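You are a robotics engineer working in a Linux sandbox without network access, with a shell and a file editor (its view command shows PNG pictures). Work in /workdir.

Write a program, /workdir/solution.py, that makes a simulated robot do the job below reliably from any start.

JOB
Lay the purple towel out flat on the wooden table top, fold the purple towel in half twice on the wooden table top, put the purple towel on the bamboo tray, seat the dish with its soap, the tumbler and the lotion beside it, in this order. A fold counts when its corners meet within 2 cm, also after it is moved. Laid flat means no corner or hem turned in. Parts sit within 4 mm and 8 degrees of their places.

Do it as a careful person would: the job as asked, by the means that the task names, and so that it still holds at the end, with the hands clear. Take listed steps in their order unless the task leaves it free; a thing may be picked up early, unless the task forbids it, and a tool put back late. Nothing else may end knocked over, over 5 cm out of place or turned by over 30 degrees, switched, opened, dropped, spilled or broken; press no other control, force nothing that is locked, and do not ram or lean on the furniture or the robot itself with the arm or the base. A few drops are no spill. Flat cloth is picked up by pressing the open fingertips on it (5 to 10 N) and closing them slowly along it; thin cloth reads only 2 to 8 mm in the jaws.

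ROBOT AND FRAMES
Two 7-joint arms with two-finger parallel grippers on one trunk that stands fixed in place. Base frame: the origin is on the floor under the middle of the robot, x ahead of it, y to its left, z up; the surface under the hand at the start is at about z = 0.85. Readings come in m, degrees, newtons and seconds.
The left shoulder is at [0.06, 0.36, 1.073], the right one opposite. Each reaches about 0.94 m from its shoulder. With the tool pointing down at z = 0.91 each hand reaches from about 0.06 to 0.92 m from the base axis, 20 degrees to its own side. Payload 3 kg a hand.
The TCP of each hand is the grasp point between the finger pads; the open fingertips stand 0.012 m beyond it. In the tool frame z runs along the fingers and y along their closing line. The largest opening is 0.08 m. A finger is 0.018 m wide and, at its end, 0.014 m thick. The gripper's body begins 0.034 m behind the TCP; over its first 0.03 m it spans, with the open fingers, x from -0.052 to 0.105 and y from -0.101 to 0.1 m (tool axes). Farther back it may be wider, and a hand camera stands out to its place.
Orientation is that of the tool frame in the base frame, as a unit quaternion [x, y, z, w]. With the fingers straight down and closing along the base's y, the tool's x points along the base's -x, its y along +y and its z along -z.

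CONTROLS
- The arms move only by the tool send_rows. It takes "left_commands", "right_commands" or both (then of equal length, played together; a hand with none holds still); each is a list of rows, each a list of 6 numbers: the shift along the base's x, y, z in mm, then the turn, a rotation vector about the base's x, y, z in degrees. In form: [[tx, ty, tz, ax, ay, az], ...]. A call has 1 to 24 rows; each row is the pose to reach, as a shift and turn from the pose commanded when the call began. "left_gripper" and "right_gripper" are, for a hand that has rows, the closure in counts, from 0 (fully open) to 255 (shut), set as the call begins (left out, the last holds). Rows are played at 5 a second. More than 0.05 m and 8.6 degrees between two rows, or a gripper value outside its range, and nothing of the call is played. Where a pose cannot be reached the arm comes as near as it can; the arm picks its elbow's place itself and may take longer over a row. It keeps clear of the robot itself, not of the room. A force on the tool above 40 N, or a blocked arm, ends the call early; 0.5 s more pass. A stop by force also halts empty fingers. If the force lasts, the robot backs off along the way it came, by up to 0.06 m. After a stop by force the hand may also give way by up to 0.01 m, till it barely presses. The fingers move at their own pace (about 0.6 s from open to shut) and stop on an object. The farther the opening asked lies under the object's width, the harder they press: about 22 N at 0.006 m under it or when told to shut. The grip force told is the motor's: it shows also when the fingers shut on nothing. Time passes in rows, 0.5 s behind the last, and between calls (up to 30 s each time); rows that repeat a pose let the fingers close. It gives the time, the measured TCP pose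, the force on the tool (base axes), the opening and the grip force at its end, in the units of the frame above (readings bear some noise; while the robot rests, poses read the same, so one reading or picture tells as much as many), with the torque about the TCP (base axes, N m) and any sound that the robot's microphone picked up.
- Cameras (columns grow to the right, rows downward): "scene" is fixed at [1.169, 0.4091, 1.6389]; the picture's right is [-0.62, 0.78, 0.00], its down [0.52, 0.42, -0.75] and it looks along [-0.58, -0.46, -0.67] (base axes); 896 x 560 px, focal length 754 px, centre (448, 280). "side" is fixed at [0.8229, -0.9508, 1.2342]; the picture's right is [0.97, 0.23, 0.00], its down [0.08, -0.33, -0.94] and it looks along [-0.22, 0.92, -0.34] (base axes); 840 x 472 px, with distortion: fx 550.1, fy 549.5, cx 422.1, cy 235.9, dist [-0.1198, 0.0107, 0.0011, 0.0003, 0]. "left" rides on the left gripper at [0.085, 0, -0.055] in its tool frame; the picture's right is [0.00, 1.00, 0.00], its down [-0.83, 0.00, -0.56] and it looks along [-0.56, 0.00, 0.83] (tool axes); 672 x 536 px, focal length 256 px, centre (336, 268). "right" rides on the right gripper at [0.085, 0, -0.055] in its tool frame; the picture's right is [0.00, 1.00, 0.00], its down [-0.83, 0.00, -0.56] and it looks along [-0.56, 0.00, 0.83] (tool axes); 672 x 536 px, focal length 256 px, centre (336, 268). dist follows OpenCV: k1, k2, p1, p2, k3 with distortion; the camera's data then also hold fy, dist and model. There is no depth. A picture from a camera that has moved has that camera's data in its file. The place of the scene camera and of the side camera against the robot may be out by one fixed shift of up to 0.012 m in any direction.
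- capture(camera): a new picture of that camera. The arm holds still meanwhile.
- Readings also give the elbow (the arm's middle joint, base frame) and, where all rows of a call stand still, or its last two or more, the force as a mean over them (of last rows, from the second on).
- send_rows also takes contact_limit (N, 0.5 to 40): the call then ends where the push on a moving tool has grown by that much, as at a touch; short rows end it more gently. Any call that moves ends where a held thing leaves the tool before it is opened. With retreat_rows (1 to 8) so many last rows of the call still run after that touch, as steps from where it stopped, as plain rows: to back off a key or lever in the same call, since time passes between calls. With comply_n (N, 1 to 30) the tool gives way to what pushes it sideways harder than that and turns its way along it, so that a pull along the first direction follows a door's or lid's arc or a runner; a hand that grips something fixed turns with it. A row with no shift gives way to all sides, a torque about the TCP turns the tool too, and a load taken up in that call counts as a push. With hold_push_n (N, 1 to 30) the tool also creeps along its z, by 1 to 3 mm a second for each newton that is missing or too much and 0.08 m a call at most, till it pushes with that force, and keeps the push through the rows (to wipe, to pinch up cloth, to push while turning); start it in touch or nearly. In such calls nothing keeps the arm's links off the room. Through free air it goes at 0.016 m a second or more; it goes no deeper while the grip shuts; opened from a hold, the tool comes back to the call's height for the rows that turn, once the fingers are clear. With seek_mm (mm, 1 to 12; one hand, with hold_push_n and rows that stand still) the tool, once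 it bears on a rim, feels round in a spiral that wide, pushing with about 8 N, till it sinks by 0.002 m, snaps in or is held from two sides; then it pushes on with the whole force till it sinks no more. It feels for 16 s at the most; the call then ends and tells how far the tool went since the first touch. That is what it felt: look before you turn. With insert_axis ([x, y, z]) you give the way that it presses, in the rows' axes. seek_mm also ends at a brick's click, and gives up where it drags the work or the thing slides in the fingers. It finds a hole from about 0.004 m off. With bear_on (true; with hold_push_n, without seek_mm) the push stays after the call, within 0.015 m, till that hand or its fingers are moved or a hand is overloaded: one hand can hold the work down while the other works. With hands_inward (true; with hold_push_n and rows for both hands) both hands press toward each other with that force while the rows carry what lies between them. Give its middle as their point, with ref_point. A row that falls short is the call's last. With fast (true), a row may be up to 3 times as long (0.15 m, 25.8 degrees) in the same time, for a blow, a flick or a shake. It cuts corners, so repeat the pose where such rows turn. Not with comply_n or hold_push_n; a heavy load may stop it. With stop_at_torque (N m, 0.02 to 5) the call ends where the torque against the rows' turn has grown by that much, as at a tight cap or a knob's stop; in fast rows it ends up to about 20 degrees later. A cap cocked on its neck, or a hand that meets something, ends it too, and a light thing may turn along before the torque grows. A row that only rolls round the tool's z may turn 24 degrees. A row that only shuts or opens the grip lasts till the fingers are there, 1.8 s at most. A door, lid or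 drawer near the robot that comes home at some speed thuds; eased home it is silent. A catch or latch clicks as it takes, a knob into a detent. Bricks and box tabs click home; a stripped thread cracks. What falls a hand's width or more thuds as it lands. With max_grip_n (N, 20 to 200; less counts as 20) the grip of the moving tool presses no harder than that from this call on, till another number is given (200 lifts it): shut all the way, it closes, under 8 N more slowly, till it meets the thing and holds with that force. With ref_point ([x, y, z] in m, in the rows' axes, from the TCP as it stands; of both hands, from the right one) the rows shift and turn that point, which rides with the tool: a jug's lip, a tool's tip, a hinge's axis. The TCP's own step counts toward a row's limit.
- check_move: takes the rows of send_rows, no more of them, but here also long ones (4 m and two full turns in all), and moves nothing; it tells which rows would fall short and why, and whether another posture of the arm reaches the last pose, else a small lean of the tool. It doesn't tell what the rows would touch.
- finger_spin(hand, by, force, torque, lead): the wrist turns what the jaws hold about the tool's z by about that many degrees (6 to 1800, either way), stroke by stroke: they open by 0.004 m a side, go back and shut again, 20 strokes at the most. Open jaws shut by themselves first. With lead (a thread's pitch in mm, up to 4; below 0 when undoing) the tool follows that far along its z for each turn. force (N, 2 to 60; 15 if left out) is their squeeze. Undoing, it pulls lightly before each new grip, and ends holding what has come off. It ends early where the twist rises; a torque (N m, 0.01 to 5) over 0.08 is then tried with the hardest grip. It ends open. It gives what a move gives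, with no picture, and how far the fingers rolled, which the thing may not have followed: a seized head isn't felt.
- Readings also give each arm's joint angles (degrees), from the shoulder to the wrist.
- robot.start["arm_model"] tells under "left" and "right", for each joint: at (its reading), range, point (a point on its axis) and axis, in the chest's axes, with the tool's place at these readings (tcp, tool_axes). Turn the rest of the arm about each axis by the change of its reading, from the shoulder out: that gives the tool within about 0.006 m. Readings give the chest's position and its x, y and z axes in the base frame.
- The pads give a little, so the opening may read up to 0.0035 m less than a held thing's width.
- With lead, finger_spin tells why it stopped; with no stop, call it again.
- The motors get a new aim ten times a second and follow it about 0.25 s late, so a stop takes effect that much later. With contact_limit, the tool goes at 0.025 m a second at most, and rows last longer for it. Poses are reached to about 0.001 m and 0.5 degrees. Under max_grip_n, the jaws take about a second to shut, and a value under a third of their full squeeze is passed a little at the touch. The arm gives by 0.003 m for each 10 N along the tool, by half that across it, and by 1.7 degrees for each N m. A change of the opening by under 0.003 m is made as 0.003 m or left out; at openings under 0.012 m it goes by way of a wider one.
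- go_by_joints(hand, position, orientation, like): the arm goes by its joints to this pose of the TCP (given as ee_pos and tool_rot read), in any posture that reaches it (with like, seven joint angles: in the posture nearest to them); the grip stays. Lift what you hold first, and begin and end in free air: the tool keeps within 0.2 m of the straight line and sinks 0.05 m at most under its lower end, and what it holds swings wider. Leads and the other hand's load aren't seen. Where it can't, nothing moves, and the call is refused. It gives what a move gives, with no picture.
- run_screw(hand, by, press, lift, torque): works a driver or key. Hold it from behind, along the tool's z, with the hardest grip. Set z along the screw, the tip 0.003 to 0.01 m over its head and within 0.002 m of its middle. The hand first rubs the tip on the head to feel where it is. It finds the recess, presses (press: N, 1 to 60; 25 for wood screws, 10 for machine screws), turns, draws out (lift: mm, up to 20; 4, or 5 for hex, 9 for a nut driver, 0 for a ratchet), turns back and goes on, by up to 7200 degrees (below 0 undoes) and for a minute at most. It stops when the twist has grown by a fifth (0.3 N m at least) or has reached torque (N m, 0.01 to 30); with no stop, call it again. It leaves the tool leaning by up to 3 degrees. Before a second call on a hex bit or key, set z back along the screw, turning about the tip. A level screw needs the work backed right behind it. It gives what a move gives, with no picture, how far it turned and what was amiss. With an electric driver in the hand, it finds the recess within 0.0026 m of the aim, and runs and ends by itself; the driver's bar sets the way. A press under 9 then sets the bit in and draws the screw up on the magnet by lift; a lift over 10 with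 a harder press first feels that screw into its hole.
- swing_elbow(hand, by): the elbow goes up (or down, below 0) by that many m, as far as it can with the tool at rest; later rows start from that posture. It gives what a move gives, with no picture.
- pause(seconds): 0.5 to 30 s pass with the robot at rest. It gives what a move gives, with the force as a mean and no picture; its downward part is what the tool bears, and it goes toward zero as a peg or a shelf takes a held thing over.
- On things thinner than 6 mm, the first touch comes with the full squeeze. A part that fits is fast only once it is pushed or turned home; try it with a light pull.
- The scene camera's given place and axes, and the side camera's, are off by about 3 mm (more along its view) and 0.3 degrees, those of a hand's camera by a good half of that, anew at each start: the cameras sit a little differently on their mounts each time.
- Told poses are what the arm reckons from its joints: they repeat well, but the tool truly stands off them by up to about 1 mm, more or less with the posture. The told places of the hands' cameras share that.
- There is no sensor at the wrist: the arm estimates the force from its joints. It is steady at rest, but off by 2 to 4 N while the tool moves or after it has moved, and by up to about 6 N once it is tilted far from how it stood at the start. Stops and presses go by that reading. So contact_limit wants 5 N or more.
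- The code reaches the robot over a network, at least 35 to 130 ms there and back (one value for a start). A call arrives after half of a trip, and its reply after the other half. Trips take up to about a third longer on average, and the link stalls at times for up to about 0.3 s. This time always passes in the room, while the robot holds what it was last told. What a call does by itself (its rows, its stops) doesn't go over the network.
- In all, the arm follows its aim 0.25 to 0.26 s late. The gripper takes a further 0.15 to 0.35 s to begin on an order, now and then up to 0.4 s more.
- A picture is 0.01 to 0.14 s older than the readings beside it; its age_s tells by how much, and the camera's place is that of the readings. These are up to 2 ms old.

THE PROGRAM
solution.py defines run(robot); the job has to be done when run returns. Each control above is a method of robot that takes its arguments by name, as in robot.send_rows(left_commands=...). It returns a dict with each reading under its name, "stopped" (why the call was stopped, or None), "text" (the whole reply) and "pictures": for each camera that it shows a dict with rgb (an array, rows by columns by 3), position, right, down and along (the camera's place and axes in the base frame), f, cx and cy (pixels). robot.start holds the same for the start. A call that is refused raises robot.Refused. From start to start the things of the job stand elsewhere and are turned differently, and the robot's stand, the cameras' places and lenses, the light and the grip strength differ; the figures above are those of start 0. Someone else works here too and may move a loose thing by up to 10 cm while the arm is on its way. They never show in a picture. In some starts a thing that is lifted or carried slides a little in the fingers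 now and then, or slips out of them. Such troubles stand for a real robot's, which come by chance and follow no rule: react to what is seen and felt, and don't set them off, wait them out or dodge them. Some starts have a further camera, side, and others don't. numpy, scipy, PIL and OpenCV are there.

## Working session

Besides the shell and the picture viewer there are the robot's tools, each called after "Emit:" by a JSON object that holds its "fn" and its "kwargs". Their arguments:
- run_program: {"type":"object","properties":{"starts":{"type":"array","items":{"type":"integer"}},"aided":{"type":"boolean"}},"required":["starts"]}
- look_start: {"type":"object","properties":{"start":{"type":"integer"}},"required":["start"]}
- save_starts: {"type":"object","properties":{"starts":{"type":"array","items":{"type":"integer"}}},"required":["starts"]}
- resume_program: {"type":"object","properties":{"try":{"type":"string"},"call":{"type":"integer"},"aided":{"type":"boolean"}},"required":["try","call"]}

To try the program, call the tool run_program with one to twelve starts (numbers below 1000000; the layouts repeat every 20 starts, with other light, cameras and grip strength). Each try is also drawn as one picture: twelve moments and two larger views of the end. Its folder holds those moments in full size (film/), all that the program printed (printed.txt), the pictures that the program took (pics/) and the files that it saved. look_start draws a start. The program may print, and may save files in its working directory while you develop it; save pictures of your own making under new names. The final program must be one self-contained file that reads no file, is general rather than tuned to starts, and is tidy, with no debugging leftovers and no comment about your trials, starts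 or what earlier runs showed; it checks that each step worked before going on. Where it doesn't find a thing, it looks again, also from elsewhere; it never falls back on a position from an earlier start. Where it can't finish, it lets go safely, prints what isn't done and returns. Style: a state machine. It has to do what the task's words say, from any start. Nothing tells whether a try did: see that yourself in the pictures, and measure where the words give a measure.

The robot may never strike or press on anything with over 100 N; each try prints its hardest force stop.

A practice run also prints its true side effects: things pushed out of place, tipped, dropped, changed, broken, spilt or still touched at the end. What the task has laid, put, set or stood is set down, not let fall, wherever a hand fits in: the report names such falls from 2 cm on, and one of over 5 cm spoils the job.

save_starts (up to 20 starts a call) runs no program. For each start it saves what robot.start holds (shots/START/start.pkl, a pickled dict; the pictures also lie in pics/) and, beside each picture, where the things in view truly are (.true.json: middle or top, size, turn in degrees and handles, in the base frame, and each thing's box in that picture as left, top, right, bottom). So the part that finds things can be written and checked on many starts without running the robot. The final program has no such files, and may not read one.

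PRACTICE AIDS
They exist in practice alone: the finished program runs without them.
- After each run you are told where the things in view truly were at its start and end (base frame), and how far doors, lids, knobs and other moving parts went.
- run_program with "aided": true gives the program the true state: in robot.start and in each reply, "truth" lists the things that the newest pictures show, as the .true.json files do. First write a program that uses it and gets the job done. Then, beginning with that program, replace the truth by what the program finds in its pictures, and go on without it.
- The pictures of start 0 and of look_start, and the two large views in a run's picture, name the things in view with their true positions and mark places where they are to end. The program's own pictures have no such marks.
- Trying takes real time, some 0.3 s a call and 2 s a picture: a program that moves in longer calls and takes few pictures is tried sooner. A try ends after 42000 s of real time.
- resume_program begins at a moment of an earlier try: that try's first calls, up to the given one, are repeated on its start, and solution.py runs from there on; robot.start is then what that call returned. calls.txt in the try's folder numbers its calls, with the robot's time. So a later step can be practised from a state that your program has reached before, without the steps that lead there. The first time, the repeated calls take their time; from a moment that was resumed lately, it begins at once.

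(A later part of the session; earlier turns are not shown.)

```bash
cd /workdir && wc -l src/*.py && cat dev/mk.sh && cat src/a_motion.py
```

```text
  205 src/a_motion.py
  106 src/b_view.py
  367 src/c_models.py
  146 src/d_towel.py
  117 src/e_plan.py
  745 src/f_job.py
 1686 total
mk () 
{ 
    ( echo "import json";
    echo "STARTS = $1";
    shift;
    cat src/a_motion.py dev/log.py dev/idmap.py "$@" ) > solution.py;
    python -c "import ast;ast.parse(open('solution.py').read())"
}
full () { ( echo "import json"; cat src/*.py dev/log.py dev/idmap.py dev/wrap.py "$@" ) > solution.py; python -c "import ast;ast.parse(open('solution.py').read())"; }
lg () { for d in runs/$1_*; do echo "== $d"; grep -v '^PIC' $d/log.txt | cut -c1-${2:-220}; done; }
lg () { for d in runs/$1*; do echo "== $d"; egrep '^(S |  P|   [a-z!]|[A-Za-z]*Error)' $d/log.txt | sed 's/call <[^>]*> //' | cut -c1-${2:-220}; done; }
ex () { P="$1"; shift; full "$@"; echo "$P" | tr ';' '\n' >> solution.py; python -c "import ast;ast.parse(open('solution.py').read())"; }
import itertools
import math
from collections import Counter
from dataclasses import dataclass, replace

import cv2
import numpy as np
from scipy import ndimage
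from scipy.spatial.transform import Rotation

TABLE_Z = 0.85
LEFT, RIGHT = "left", "right"
BOTH = (LEFT, RIGHT)
SHOULDER = {LEFT: np.array([0.06, 0.36, 1.073]), RIGHT: np.array([0.06, -0.36, 1.073])}
ARM_LENGTH, WRIST_OFFSET, HAND_LENGTH = 0.704, 0.088, 0.207
EASY_POSTURE = [0, 0, 0, 120, 0, 70, 0]
FULL_OPENING = 0.08
FINGERTIP = 0.012


class StepFailed(Exception):
    """A step did not give the result that the next one needs."""


def vec(*values):
    return np.array(values, float)


def unit(v):
    return v / np.linalg.norm(v)


def heading(degrees):
    return vec(math.cos(math.radians(degrees)), math.sin(math.radians(degrees)))


def bearing(v):
    return math.degrees(math.atan2(v[1], v[0]))


def left_of(v):
    return vec(-v[1], v[0])


def wrap(degrees, period=360.0, around=0.0):
    return (degrees - around + period / 2) % period - period / 2 + around


# ---------------------------------------------------------------- motion

FINGERS_DOWN = Rotation.from_quat([0, 1, 0, 0])


@dataclass(frozen=True)
class Pose:
    """A tool pose: place, height over the table, turn about the vertical, lean of the fingers.

    At yaw 0 the jaws close along y and the camera is on the robot's side.
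    The lean is a horizontal vector, in degrees, toward which the fingers point.
    """
    xy: np.ndarray
    height: float
    yaw: float = 0.0
    lean: np.ndarray = (0.0, 0.0)

    @property
    def point(self):
        return vec(*self.xy, TABLE_Z + self.height)

    @property
    def rotation(self):
        tip = Rotation.from_rotvec([self.lean[1], -self.lean[0], 0], degrees=True)
        return tip * Rotation.from_euler("z", self.yaw, degrees=True) * FINGERS_DOWN

    @staticmethod
    def measured(point, quaternion, near_yaw):
        rotation = Rotation.from_quat(quaternion)
        fingers = rotation.apply([0, 0, 1])
        spread = math.hypot(fingers[0], fingers[1])
        lean = fingers[:2] / max(spread, 1e-9) * math.degrees(math.atan2(spread, -fingers[2]))
        upright = Rotation.from_rotvec([-lean[1], lean[0], 0], degrees=True) * rotation
        yaw = wrap(bearing(upright.apply([-1, 0, 0])), around=near_yaw)
        return Pose(vec(*point[:2]), point[2] - TABLE_Z, yaw, lean)

    def at(self, height):
        return replace(self, height=height)

    def moved(self, by=(0.0, 0.0), up=0.0):
        return replace(self, xy=self.xy + np.asarray(by), height=self.height + up)

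    def toward(self, other, share):
        def mix(a, b):
            return np.asarray(a) + (np.asarray(b) - np.asarray(a)) * share
        return Pose(mix(self.xy, other.xy), float(mix(self.height, other.height)),
                    float(mix(self.yaw, other.yaw)), mix(self.lean, other.lean))

    def rows_to(self, other, step):
        turn = abs(other.yaw - self.yaw) + np.linalg.norm(np.subtract(other.lean, self.lean))
        return max(1, math.ceil(np.linalg.norm(other.point - self.point) / step), math.ceil(turn / 8.0))


def stretch(hand, xy):
    return float(np.linalg.norm(xy - SHOULDER[hand][:2]))


def farthest_x(hand, y):
    """How far ahead the hand can press on the table with its fingers nearly upright."""
    return SHOULDER[hand][0] + math.sqrt(0.82 ** 2 - (y - SHOULDER[hand][1]) ** 2)


def spare_reach(hand, pose):
    """How much farther from the shoulder the wrist could be."""
    fingers = pose.rotation.apply([0, 0, 1])
    flange = pose.point - HAND_LENGTH * fingers - SHOULDER[hand]
    along = flange @ fingers
    return ARM_LENGTH - math.hypot(along, np.linalg.norm(flange - along * fingers) - WRIST_OFFSET)


def within_reach(hand, pose):
    """The pose, leaning outward as far as it must to be reached."""
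    outward = unit(pose.xy - SHOULDER[hand][:2])
    while spare_reach(hand, pose) < 0 and np.dot(pose.lean, outward) < 45:
        pose = replace(pose, lean=pose.lean + outward)
    return pose


def reachable(poses):
    return {hand: within_reach(hand, pose) for hand, pose in poses.items()}


def at_height(poses, height):
    return reachable({hand: pose.at(height) for hand, pose in poses.items()})


class Arms:
    """Moves both hands through absolute poses and keeps the latest readings."""

    def __init__(self, robot):
        self.robot = robot
        self.pose = {hand: Pose(vec(0, 0), 0) for hand in BOTH}
        self.note(robot.start)

    def note(self, reply):
        self.reply, self.at_rest = reply, False
        for hand in BOTH:
            self.pose[hand] = Pose.measured(
                reply[hand + "_ee_pos"], reply[hand + "_tool_rot"], self.pose[hand].yaw)

    def come_to_rest(self):
        """The arms still creep a little when a call returns."""
        if not self.at_rest:
            self.note(self.robot.pause(seconds=0.5))
            self.at_rest = True

    def opening(self, hand):
        return self.reply[hand + "_opening"]

    def send(self, rows, jaws=None, **options):
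        """One call; True if all of it was played."""
        for hand, poses in rows.items():
            now = self.pose[hand]
            options[hand + "_commands"] = [
                [*((pose.point - now.point) * 1000).tolist(),
                 *(pose.rotation * now.rotation.inv()).as_rotvec(degrees=True).tolist()]
                for pose in poses]
            if jaws is not None:
                options[hand + "_gripper"] = round(255 * (1 - min(jaws, FULL_OPENING) / FULL_OPENING))
        self.note(self.robot.send_rows(**options))
        return not self.reply["stopped"] and "out of reach" not in self.reply["text"]

    def try_move(self, *stations, step=0.045, dwell=0, **options):
        """Goes through the stations, each a dict of hand and pose; False if cut short."""
        rows = {hand: [self.pose[hand]] for hand in stations[0]}
        for station in stations:
            count = max(rows[hand][-1].rows_to(pose, step) for hand, pose in station.items())
            for hand, pose in station.items():
                start = rows[hand][-1]
                rows[hand] += [start.toward(pose, (k + 1) / count) for k in range(count)]
        rows = {hand: poses[1:] + poses[-1:] * dwell for hand, poses in rows.items()}
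        total = len(next(iter(rows.values())))
        size = math.ceil(total / math.ceil(total / 24))
        for first in range(0, total, size):
            if not self.send({hand: poses[first:first + size] for hand, poses in rows.items()}, **options):
                return False
            options.pop("jaws", None)
        return True

    def move(self, *stations, **options):
        if not self.try_move(*stations, **options):
            raise StepFailed(self.reply["stopped"] or "a pose was out of reach")

    def stay(self, hands, rows=1, **options):
        return self.send({hand: [self.pose[hand]] * rows for hand in hands}, **options)

    def raised(self, hands, up, by=(0.0, 0.0)):
        return reachable({hand: self.pose[hand].moved(by, up) for hand in hands})

    def is_twisted(self, hand):
        return np.abs(np.subtract(self.reply[hand + "_joint angles"], EASY_POSTURE))[[1, 2, 4]].max() > 80

    def untwist(self, hand, pose):
        """Goes to the pose by the joints, into an easy posture."""
        self.pose[hand] = pose
        self.note(self.robot.go_by_joints(hand=hand, position=pose.point.tolist(),
                                          orientation=pose.rotation.as_quat().tolist(), like=EASY_POSTURE))
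```

```bash
cd /workdir && cat src/e_plan.py
```

```text
# ---------------------------------------------------------------- room for the hand

@dataclass(frozen=True)
class Block:
    """An upright box or cylinder that reaches from the table up to its top."""
    place: Place
    size: np.ndarray
    top: float
    is_round: bool = False

    @staticmethod
    def around(item, place):
        return Block(Place.upright(place.xy, 0, place.yaw), item.size[:2], place.height + item.size[2], item.is_round)

    def distance(self, points):
        local = abs(self.place.turn.inv().apply(points - self.place.origin)[:, :2])
        beside = np.linalg.norm(local, axis=1) - self.size[0] / 2 if self.is_round else (local - self.size / 2).max(axis=1)
        return np.maximum(beside, points[:, 2] - TABLE_Z - self.top).min()


def tray_blocks(tray):
    """The walls, the divider and the folded towel."""
    x, y = (Tray.SIZE - Tray.WALL) / 2
    across, along = vec(Tray.SIZE[0], Tray.WALL), vec(Tray.WALL, Tray.SIZE[1])
    parts = [((0, y), across, Tray.HEIGHT), ((0, -y), across, Tray.HEIGHT), ((0, Tray.DIVIDER_Y), across, Tray.HEIGHT),
             ((x, 0), along, Tray.HEIGHT), ((-x, 0), along, Tray.HEIGHT), (Tray.BAY, Tray.BAY_SIZE - 0.03, 0.045)]
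    return [Block(Place.upright(tray.of([*centre, 0])[:2], 0, tray.yaw), size, top) for centre, size, top in parts]


def hand_points(opening):
    """Points on the underside of the hand, in the tool's axes."""
    body = [box((-0.028, 0, 0.028), np.linspace(-0.102, 0.102, 21), (-0.034, -0.06)),
            box((-0.052, -0.04), (-0.018, 0, 0.018), (-0.038, -0.06)),
            box(np.linspace(0.04, 0.106, 7), (-0.016, 0, 0.016), (-0.037,))]
    fingers = [box((-0.009, 0, 0.009), side * (opening / 2 + thick * vec(0, 0.5, 1)), (z,)) for side in (-1, 1)
               for thick, z in ((0.014, FINGERTIP), (0.014, -0.005), (0.021, -0.012), (0.027, -0.018))]
    return np.vstack(body + fingers)


def room(points, blocks):
    return min(block.distance(points) for block in blocks)


def in_hand(pose, points):
    return pose.point + pose.rotation.apply(points)


@dataclass(frozen=True)
class Grasp:
    """How the right hand takes an item and how it is turned at the seat."""
    item: Item
    above_foot: float
    width: float
    turn: float = 0.0
    pitch: float = 0.0
    pick_yaw: float = 0.0
    seat_yaw: float = 0.0
    gap: float = 0.0

    def yaws(self, place):
        if self.item.is_round:
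            return range(-60, 151, 30)
        first = wrap(place.yaw + self.turn, 180, -15)
        return [yaw for yaw in (first, first + 180) if yaw < 160]

    def pose(self, place, near_yaw):
        yaw = near_yaw if self.item.is_round else wrap(place.yaw + self.turn, 180, near_yaw)
        dip = 0.007 * abs(math.sin(math.radians(self.pitch)))
        return Pose(place.xy, place.height + self.above_foot + dip, yaw, self.pitch * heading(yaw))


GRASPS = (Grasp(DISH, 0.02, 0.056),
          Grasp(SOAP, 0.025, 0.044), Grasp(SOAP, 0.025, 0.068, turn=90),
          Grasp(TUMBLER, 0.064, 0.056),
          Grasp(LOTION, 0.049, 0.03), Grasp(LOTION, 0.057, 0.03), Grasp(LOTION, 0.0765, 0.018),
          Grasp(TOPPLED[TUMBLER], 0.036, 0.054), Grasp(TOPPLED[LOTION], 0.018, 0.03))
WIDE_GAP, NARROW_GAP = 0.015, 0.008


def grasps_of(item):
    return [grasp for grasp in GRASPS if grasp.item is item]


def plan_grasp(item, place, seat, blocks, avoid):
    """The grasp that leaves most room at both ends with little turning and leaning."""
    def merit(grasp, at, yaw, gap):
        pose = grasp.pose(at, yaw)
        clear = room(in_hand(pose, hand_points(grasp.width + gap)), blocks)
        short = 300 * max(0.0, -spare_reach(RIGHT, pose.moved(up=0.04)))
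        hidden = room(lift([at.xy - 0.055 * heading(yaw)], 0.065), blocks) < 0.008
        return 1000 * min(clear, 0.005) + 100 * min(clear, 0.02) - short - 2 * hidden

    best = (-np.inf, None)
    for (rank, grasp), pitch in itertools.product(enumerate(grasps_of(item)), (0, -10, 10, -20, 20, -30, 30)):
        grasp = replace(grasp, pitch=pitch)
        picks = {(yaw, gap): merit(grasp, place, yaw, gap) - 1.5 * (gap == NARROW_GAP)
                 for yaw in grasp.yaws(place) for gap in (WIDE_GAP, NARROW_GAP)}
        puts = {yaw: merit(grasp, seat, yaw, NARROW_GAP) for yaw in grasp.yaws(seat)}
        for ((pick_yaw, gap), pick), (seat_yaw, put) in itertools.product(picks.items(), puts.items()):
            effort = abs(pitch) / 15 + abs(pick_yaw - seat_yaw) / 90 + abs(seat_yaw - 60) / 200 + 3 * rank
            tried = any(other.item is item and abs(other.pick_yaw - pick_yaw) < 15 and other.pitch == pitch
                        for other in avoid)
            score = pick + put - effort - 20 * tried
            if score > best[0]:
                best = (score, replace(grasp, pick_yaw=pick_yaw, seat_yaw=seat_yaw, gap=gap))
    return best[1]


def passing_height(start, end, points, blocks):
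    """The lowest height at which these points of the tool pass over everything on the way."""
    height = max(start.height, end.height)
    way = [start.toward(end, share) for share in np.linspace(0, 1, 25)]
    while min(room(in_hand(within_reach(RIGHT, pose.at(height)), points), blocks) for pose in way) < 0.015 and height < 0.25:
        height += 0.01
    return height
```

```bash
cd /workdir && sed -n 1,400p src/f_job.py
```

```text
# ---------------------------------------------------------------- the job

SIDE = {LEFT: 1, RIGHT: -1}
AHEAD = vec(1, 0)
LAYER = 0.005
ONE_PINCHED_LAYER = (0.0028, 0.0054)
OVERHANG, PACKET_OVERHANG = 0.024, 0.03
# For one and two layers: what a hand's aim allows, ahead and to the left, for the layers' creep in later steps.
ALLOWANCE = {1: {LEFT: vec(0.001, 0.008), RIGHT: vec(-0.003, 0.008)}, 2: dict.fromkeys(BOTH, vec(-0.002, -0.004))}
# The hand's way into the bay and out of it: distance ahead of the middle, height, lean.
INTO_BAY = ((0.13, 0.21, 30), (0.12, 0.18, 35), (0.06, 0.16, 40), (0.01, 0.115, 40), (-0.035, 0.08, 40),
            (-0.053, 0.072, 40))
OUT_OF_BAY = ((-0.078, 0.097, 40), (-0.088, 0.14, 20))
NO_TOE, TOE_IN, TOE_LEFT_OUT = {LEFT: 0, RIGHT: 0}, {LEFT: 8, RIGHT: 8}, {LEFT: -30, RIGHT: 8}
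STEPS = ("lay the towel flat", "fold it once", "fold it twice", "put it on the tray",
         *("seat the " + item.name for item in GOODS))


def abreast(places, height, ahead=AHEAD, lean=0, toe_in=NO_TOE):
    """The hands side by side, cameras outward, jaws closing along the way ahead."""
    return reachable({hand: Pose(xy, height, bearing(ahead) - 90 * SIDE[hand],
                                 lean * ahead - SIDE[hand] * toe_in[hand] * left_of(ahead))
                      for hand, xy in places.items()})


def pair(x, y, half_gap):
    return {hand: vec(x, y + side * half_gap) for hand, side in SIDE.items()}


def scooping(places, height, toe_in, opening=FULL_OPENING, lean=45):
    """The leaning poses in which the tips of the lower fingers are at these places."""
    poses = abreast(places, height, AHEAD, lean, toe_in)
    tips = {hand: pose.rotation.apply([0, -SIDE[hand] * opening / 2, FINGERTIP]) for hand, pose in poses.items()}
    return {hand: pose.moved(-tips[hand][:2], -tips[hand][2]) for hand, pose in poses.items()}


class Job:
    """Each state is a method that checks its own result and returns the next state."""
    TRIES = 6

    def __init__(self, robot):
        self.robot = robot
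        self.arms = Arms(robot)
        self.mount = {hand: np.zeros(6) for hand in BOTH}
        self.wood = dict.fromkeys(BOTH)
        self.todo = STEPS
        self.edge = self.tray = self.towel = self.hem = self.depth = None
        self.smoothed = self.rubbed_in = False
        self.places = {}
        self.overview = self.grasp = self.held = None
        self.failed_grasps = []

    def run(self, state):
        visits = Counter()
        while state:
            visits[state, self.todo] += 1
            only_looks = state in (self.size_up, self.check_flat, self.find_item, self.check_seat)
            if visits[state, self.todo] > self.TRIES * (2 if only_looks else 1):
                break
            try:
                state = state()
            except (StepFailed, self.robot.Refused) as trouble:
                print(f"{state.__name__}: {trouble}")
                self.let_go()
                if state not in (self.survey, self.review):
                    state = self.size_up if "put it on the tray" in self.todo else self.find_item
        self.let_go()
        print("Not done: " + ", ".join(self.todo) if self.todo else "Done.")

    def done(self, step):
        """This step holds now; those after it are still to do."""
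        self.todo = STEPS[STEPS.index(step) + 1:]

    def let_go(self):
        """Sets down whatever is held, opens the jaws and lifts both hands clear."""
        arms = self.arms
        try:
            holding = [hand for hand in BOTH if arms.reply[hand + "_grasp_force"] > 5 and arms.opening(hand) > 0.0015]
            if holding:
                lower = {hand: replace(arms.pose[hand], xy=np.maximum(arms.pose[hand].xy, [self.edge + 0.1, -1]))
                         for hand in holding}
                arms.try_move(lower)
                arms.try_move(at_height(lower, 0.025), contact_limit=6)
                arms.stay(holding, 2, jaws=max(arms.opening(hand) for hand in holding) + NARROW_GAP)
            clear = reachable({hand: Pose(pose.xy, max(pose.height, 0.18), pose.yaw)
                               for hand, pose in arms.pose.items()})
            arms.try_move({hand: arms.pose[hand].moved(up=0.03) for hand in BOTH}, clear)
            arms.stay(BOTH, jaws=FULL_OPENING)
            for hand in BOTH:
                if arms.is_twisted(hand):
                    arms.untwist(hand, within_reach(hand, Pose(clear[hand].xy, 0.25, -45 * SIDE[hand])))
        except self.robot.Refused as trouble:
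            print(f"could not clear the hands: {trouble}")

    def look(self, hand):
        self.arms.come_to_rest()
        picture = self.robot.capture(camera=hand)["pictures"][hand]
        view = View(picture, self.arms.pose[hand], self.arms.opening(hand), self.mount[hand], self.wood[hand])
        self.wood[hand] = view.wood
        return view

    # ------------------------------------------------------------ finding the way about

    def survey(self):
        """Finds the tray and the table's edge, and with them how the right camera sits on its hand."""
        for x, y in ((0.5, -0.27), (0.6, -0.2), (0.44, -0.4)):
            self.arms.move({RIGHT: Pose(vec(x, y), 0.32), LEFT: Pose(vec(x, y + 0.58), 0.32)}, jaws=FULL_OPENING)
            views = [self.look(RIGHT)]
            self.edge = table_edge(views[0])
            if self.find_tray(views[0]) and self.edge:
                break
        else:
            raise StepFailed("the tray or the table's edge is not in view")
        self.towel = towel_outline([self.look(LEFT)], self.table_grid(0.003), 0.015)
        for pose in (Pose(vec(self.edge + 0.1, self.tray.xy[1]), 0.22), Pose(self.tray.xy - [0.06, 0.03], 0.17, 90)):
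            self.arms.move(reachable({RIGHT: pose}))
            views.append(self.look(RIGHT))
        self.tray, met, mount = fit(TRAY, self.tray, views, on_level(), (6, 4, 3, 2), [0.002] * 3 + [0.003] * 3)
        if met < 0.6:
            raise StepFailed("the views of the tray disagree")
        self.mount[RIGHT] = mount
        self.edge = table_edge(views[1]) or self.edge
        return self.bring_towel

    def table_grid(self, cell):
        return Grid(vec(self.edge - 0.06, -0.6), vec(self.edge + 0.5, 0.8), cell)

    def find_tray(self, view):
        """Follows the tray from where it was, or searches for it; True if it was seen."""
        def guesses():
            if self.tray:
                yield self.tray
            yield TRAY.search(view, Grid(vec(0.3, -0.75), vec(1.1, 0.25), 0.002))

        for guess in guesses():
            place, met, _ = fit(TRAY, guess, [view], on_level(), (5, 3, 2))
            if met > 0.45:
                self.tray = place
                return True
        return False

    @property
    def lane(self):
        """The y along which the towel is spread: beside the tray and within reach of both hands."""
        return float(np.clip(0.0, self.tray.xy[1] + 0.35, self.tray.xy[1] + 0.38))

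    @property
    def near_lane(self):
        """The y along which the folded towel lies."""
        return self.tray.xy[1] + 0.305

    def see_towel(self, poses, height):
        """The towel's outline from these poses; from higher up if it isn't wholly in view."""
        for up in (0.0, 0.08, 0.16):
            self.arms.move(reachable({hand: pose.moved(up=up) for hand, pose in poses.items()}), jaws=FULL_OPENING)
            views = [self.look(hand) for hand in poses]
            rough = towel_outline(views, self.table_grid(0.003), height)
            if rough:
                close = Grid(rough.centre - 0.28, rough.centre + 0.28, 0.001)
                self.towel = towel_outline(views, close, height) or rough
                if self.towel.whole:
                    return views
        raise StepFailed("the towel is not wholly in view")

    def see_from_both_sides(self, x, y, layers):
        return self.see_towel(abreast(pair(self.edge + x, y, 0.09), 0.2 - 0.015 * layers), layers * LAYER)

    # ------------------------------------------------------------ handling cloth

    def hover(self, poses, jaws, height):
        """Brings the hands over these poses and makes sure that the towel is still where it was."""
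        self.arms.move(reachable({hand: pose.moved(up=0.075) for hand, pose in poses.items()}), jaws=jaws)
        if not self.towel.still_there([self.look(hand) for hand in poses], height, self.edge):
            raise StepFailed("the towel has been moved")

    def touch_down(self, poses, jaws, force):
        """Presses the fingertips on the cloth, whose top the poses give."""
        self.arms.move({hand: pose.moved(up=FINGERTIP + 0.02) for hand, pose in poses.items()},
                       {hand: pose.moved(up=FINGERTIP) for hand, pose in poses.items()}, jaws=jaws)
        self.arms.stay(poses, 4, hold_push_n=force)

    def pinch(self, poses, jaws, force):
        self.touch_down(poses, jaws, force)
        self.arms.stay(poses, 3, hold_push_n=force, jaws=0)
        self.arms.try_move(self.arms.raised(poses, 0.004), jaws=0)

    def unpinch(self, hands, jaws):
        """Opens the jaws while they press on the cloth, which draws the pinch flat."""
        self.arms.stay(hands, 3, hold_push_n=4)
        self.arms.stay(hands, 3, hold_push_n=4, jaws=jaws)

    def pinch_top_layer(self, poses, jaws):
        """Pinches with both hands till each holds one layer. A layer under it is shed by gripping higher."""
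        arms = self.arms
        self.pinch(poses, jaws, 5)
        for _ in range(6):
            empty = [hand for hand in BOTH if arms.opening(hand) < min(ONE_PINCHED_LAYER)]
            thick = [hand for hand in BOTH if arms.opening(hand) > max(ONE_PINCHED_LAYER)]
            if empty:
                jaws += 0.002
                self.pinch({hand: poses[hand] for hand in empty}, jaws, 6)
            elif thick:
                arms.stay(thick, jaws=0.026)
                arms.move(arms.raised(thick, 0.004))
                arms.stay(thick, jaws=0)
            else:
                return
        raise StepFailed("the hem's corners could not be pinched alone")

    def slide(self, starts, way, jaws):
        """Moves the cloth over the table under the fingertips."""
        arms = self.arms
        self.touch_down(starts, jaws, 7)
        level = [reachable({hand: pose.at(arms.pose[hand].height) for hand, pose in station.items()})
                 for station in way]
        arms.try_move(*level, step=0.016, hold_push_n=7)
        arms.move(arms.raised(starts, 0.05))

    def overhang(self, layers):
        """How far the near hem stands out over the table's edge. A single layer droops there, so its far hem tells."""
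        near, far = self.towel.hem(NEAR), self.towel.hem(FAR)
        seen = {hand: self.edge - near[hand][0] for hand in BOTH}
        return {hand: max(out, self.edge + self.depth[hand] - far[hand][0]) if layers == 1 and out > 0.002 else out
                for hand, out in seen.items()}

    def draw_to(self, overhang, layers):
        """Slides the towel by its leading corners till its near hem stands out that far."""
        astray = self.towel.centre[1] - self.lane if layers == 1 else 0.0
        aside = -np.clip(astray, -0.04, 0.04) if abs(astray) > 0.03 else 0.0
        shifts = {hand: vec(now - overhang, aside) for hand, now in self.overhang(layers).items()}
        if shifts[LEFT][0] + shifts[RIGHT][0] > 0.012:
            spots = {hand: vec(min(x - 0.05, farthest_x(hand, y) - shifts[hand][0]), y)
                     for hand, (x, y) in self.towel.hem(FAR).items()}
        else:
            spots = {hand: vec(max(x + 0.06, self.edge + 0.05, self.edge + 0.03 - shifts[hand][0]), y)
                     for hand, (x, y) in self.towel.hem(NEAR).items()}
        before, after = spots[LEFT] - spots[RIGHT], spots[LEFT] + shifts[LEFT] - spots[RIGHT] - shifts[RIGHT]
        slack = np.linalg.norm(before) - np.linalg.norm(after)
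        shifts = {hand: shifts[hand] + [0, SIDE[hand] * slack / 2] for hand in BOTH}
        starts = abreast(spots, layers * LAYER, toe_in=TOE_IN)
        self.hover(starts, 0.03, layers * LAYER)
        self.slide(starts, [{hand: pose.moved(shifts[hand]) for hand, pose in starts.items()}], 0.03)

    def scoop(self, hem, toe_in, layers):
        """Grips what stands out over the table's edge by its faces; the lower fingers come up from below."""
        arms = self.arms
        before = {hand: vec(min(x, self.edge - 0.02) - 0.016, y) for hand, (x, y) in hem.items()}
        under = {hand: vec(self.edge - 0.005, y) for hand, (_, y) in hem.items()}
        above = scooping(before, 0.035, toe_in, lean=22)
        wide, shut = scooping(under, 0.004, toe_in), scooping(under, 0.004, toe_in, 0.008 + 0.0015 * layers)
        arms.move(above, scooping(before, -0.03, toe_in), jaws=FULL_OPENING)
        arms.move(scooping(under, -0.03, toe_in), wide, step=0.012)
        arms.send({hand: [wide[hand].toward(shut[hand], share) for share in (0.1, 0.4, 0.7, 1, 1, 1)]
                   for hand in hem}, jaws=0)
        if min(arms.opening(hand) for hand in hem) < 0.0019 * layers - 0.0003:
            arms.send({hand: [shut[hand].toward(wide[hand], share) for share in (0.4, 0.7, 1)] for hand in hem},
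                      jaws=FULL_OPENING)
            arms.move(scooping(before, 0, toe_in), above)
            raise StepFailed("not all layers were caught")

    def take_near_hem(self, layers, height):
        """Brings the near hem over the table's edge and lifts it by its corners. Gives how the hands are toed."""
        for _ in range(4):
            out = self.overhang(layers)
            if all(-0.006 < out[hand] - OVERHANG < 0.009 for hand in BOTH) and abs(out[LEFT] - out[RIGHT]) < 0.01:
                break
            self.draw_to(OVERHANG, layers)
            self.see_from_both_sides(0.12, self.towel.centre[1], layers)
        else:
            raise StepFailed("the hem could not be brought over the table's edge")
        hem = self.towel.hem(NEAR)
        # Close before its shoulder the left arm can only lean the hand with the wrist turned aside.
        toe_in = TOE_LEFT_OUT if layers == 1 and stretch(LEFT, hem[LEFT]) < 0.34 else TOE_IN
        self.scoop(hem, toe_in, layers)

        def holding(x, height, lean):
            places = {hand: vec(self.edge + x, self.arms.pose[hand].xy[1]) for hand in BOTH}
            return abreast(places, height, AHEAD, lean, toe_in)

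        self.arms.move(holding(0.012, 0.075, 25), holding(0.02, height + 0.02, 0), holding(0.06, height, 0), step=0.02)
        self.check_held(BOTH)
        return toe_in

    def check_held(self, hands):
        if min(self.arms.opening(hand) for hand in hands) < 0.001:
            raise StepFailed("the towel slipped out of a hand")

    def let_hem_down(self, hands, ahead):
        """Opens the jaws and strokes the upright hem flat."""
        arms = self.arms
        arms.stay(hands, jaws=0.04)
        arms.move(arms.raised(hands, 0.003, 0.04 * ahead), step=0.02)
        arms.move(arms.raised(hands, 0.06, 0.005 * ahead))

    def fold_over(self, length, layers):
        """Takes the near hem, draws the towel within easy reach and lays that hem on the far one."""
        arms, edge = self.arms, self.edge
        toe_in = self.take_near_hem(layers, length / 2)
        y, middle = self.towel.meeting_point(NEAR, layers)[0][1], self.towel.centre[1]
        offsets = {hand: vec(-out, arms.pose[hand].xy[1] - y) + ALLOWANCE[layers][hand]
                   for hand, out in self.overhang(layers).items()}
        ahead_of_hands = Grid(vec(edge + 0.11, middle - 0.22), vec(edge + 0.4, middle + 0.22), 0.001)
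        lying = towel_outline([self.look(hand) for hand in BOTH], ahead_of_hands, layers * LAYER)
        if not lying:
            raise StepFailed("the far hem is not in view")
        far, ahead = lying.meeting_point(FAR, layers)

        def holding(short, height):
            places = {hand: far + (along - short) * ahead + beside * left_of(ahead)
                      for hand, (along, beside) in offsets.items()}
            return abreast(places, height, ahead, 0, toe_in)

        low = FINGERTIP + 0.002 + 0.012 * layers
        arms.move(holding(0.046, low + 0.047), holding(0, low), step=0.015)
        self.check_held(BOTH)
        self.let_hem_down(BOTH, ahead)
        self.see_from_both_sides(far[0] - edge - length / 4, middle, 2 * layers)

    def lay_out(self):
        """Lets the held towel hang beyond the table's edge and draws it onto the top."""
        arms = self.arms
        half_gap = np.linalg.norm(arms.pose[LEFT].xy - arms.pose[RIGHT].xy) / 2

        def holding(x, height):
            return abreast(pair(self.edge + x, self.lane, half_gap), height)

        arms.move(at_height(arms.pose, 0.18), holding(0.06, 0.37), holding(-0.04, 0.37), step=0.035)
        arms.move(holding(-0.04, 0.31), step=0.03, dwell=1)
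        self.check_held(BOTH)
        end = holding(0.35, 0.022)
        for hand, pose in end.items():
            roll = math.radians(abs(pose.lean[0]))
            end[hand] = pose.at(max(pose.height, 0.016 + 0.102 * math.sin(roll) - 0.034 * math.cos(roll)))
        arms.try_move(holding(0.06, 0.28), end, step=0.03)

    # ------------------------------------------------------------ the towel

    def size_up(self):
        """Looks at what has become of the towel and picks the step that fits its shape."""
        y = np.clip(self.towel.centre[1] if self.towel else self.lane, self.lane - 0.1, self.lane + 0.12)
        self.see_from_both_sides(0.16, y, 1)
        towel = self.towel
        if "fold it twice" not in self.todo and towel.area < 0.36 * TOWEL_AREA:
            return self.draw_packet if towel.centre[1] > self.near_lane - 0.12 else self.check_bay
        if "fold it once" not in self.todo and towel.measures(TOWEL_LENGTH / 2, TOWEL_WIDTH, 0.03, True):
            return self.turn_strip if towel.size[0] < towel.size[1] else self.fold_twice
        self.todo = STEPS
        return self.check_flat if towel.lies_open else self.bring_towel

    def see_bundle(self):
        """The free hem on top of the bundle, from its right corner to its left."""
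        middle = self.towel.centre if self.towel else vec(self.edge + 0.15, self.lane + 0.2)
        self.arms.move({RIGHT: Pose(vec(self.edge + 0.11, min(self.lane, middle[1]) - 0.22), 0.18, 90)})
        for _ in range(2):
            back = max(0.0, self.towel.size[0] / 2 - 0.07) if self.towel else 0.0
            view, = self.see_towel({LEFT: Pose(middle + [0.04 - back, 0], 0.17)}, 0.02)
            if np.linalg.norm(self.towel.centre - middle) < 0.04:
                break
            middle = self.towel.centre
        hem = top_hem(view, self.towel, 0.024)
        return self.towel.corners[1:3] if hem is None else hem[[0, -1]]

    def bring_towel(self):
        """Slides the bundle within reach of both hands."""
        right, left = self.hem = self.see_bundle()
        if stretch(RIGHT, right) > 0.77 or stretch(LEFT, left) > 0.77:
            ahead = -left_of(unit(left - right))
            start = {LEFT: Pose((right + left) / 2 - 0.025 * ahead, 0.025, bearing(ahead))}
            self.hover(start, 0.04, 0.02)
            self.slide(reachable(start), [{LEFT: Pose(vec(self.edge + 0.12, self.lane + 0.05), 0)}], 0.04)
            self.towel = self.towel.moved(self.arms.pose[LEFT].xy - start[LEFT].xy)
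            self.hem = self.see_bundle()
        return self.spread_towel

    def spread_towel(self):
        """Takes the top hem by its corners and lays the towel out."""
        arms = self.arms
        right, left = self.hem
        along = unit(left - right)
        ahead = -left_of(along)
        spots = {LEFT: left - 0.019 * along - 0.03 * ahead, RIGHT: right + 0.022 * along - 0.025 * ahead}
        grips = abreast(spots, 0.016, ahead)
        self.hover(grips, 0.03, 0.016)
        self.pinch_top_layer(grips, 0.03)
        arms.move(arms.raised(BOTH, 0.045), step=0.03)
        self.check_held(BOTH)
        self.lay_out()
        low = [hand for hand in BOTH if arms.pose[hand].height < 0.025 and abs(arms.pose[hand].lean[0]) < 12]
        if low:
            self.unpinch(low, 0.032)
        arms.stay(BOTH, jaws=0.035)
        arms.move(arms.raised(BOTH, 0.06, (-0.02, 0)))
        self.smoothed = False
        return self.check_flat

    def check_flat(self):
        """Flat means full size, all of it on the table, and the same corners seen from both sides."""
        views = self.see_from_both_sides(0.18, self.lane, 1)
```

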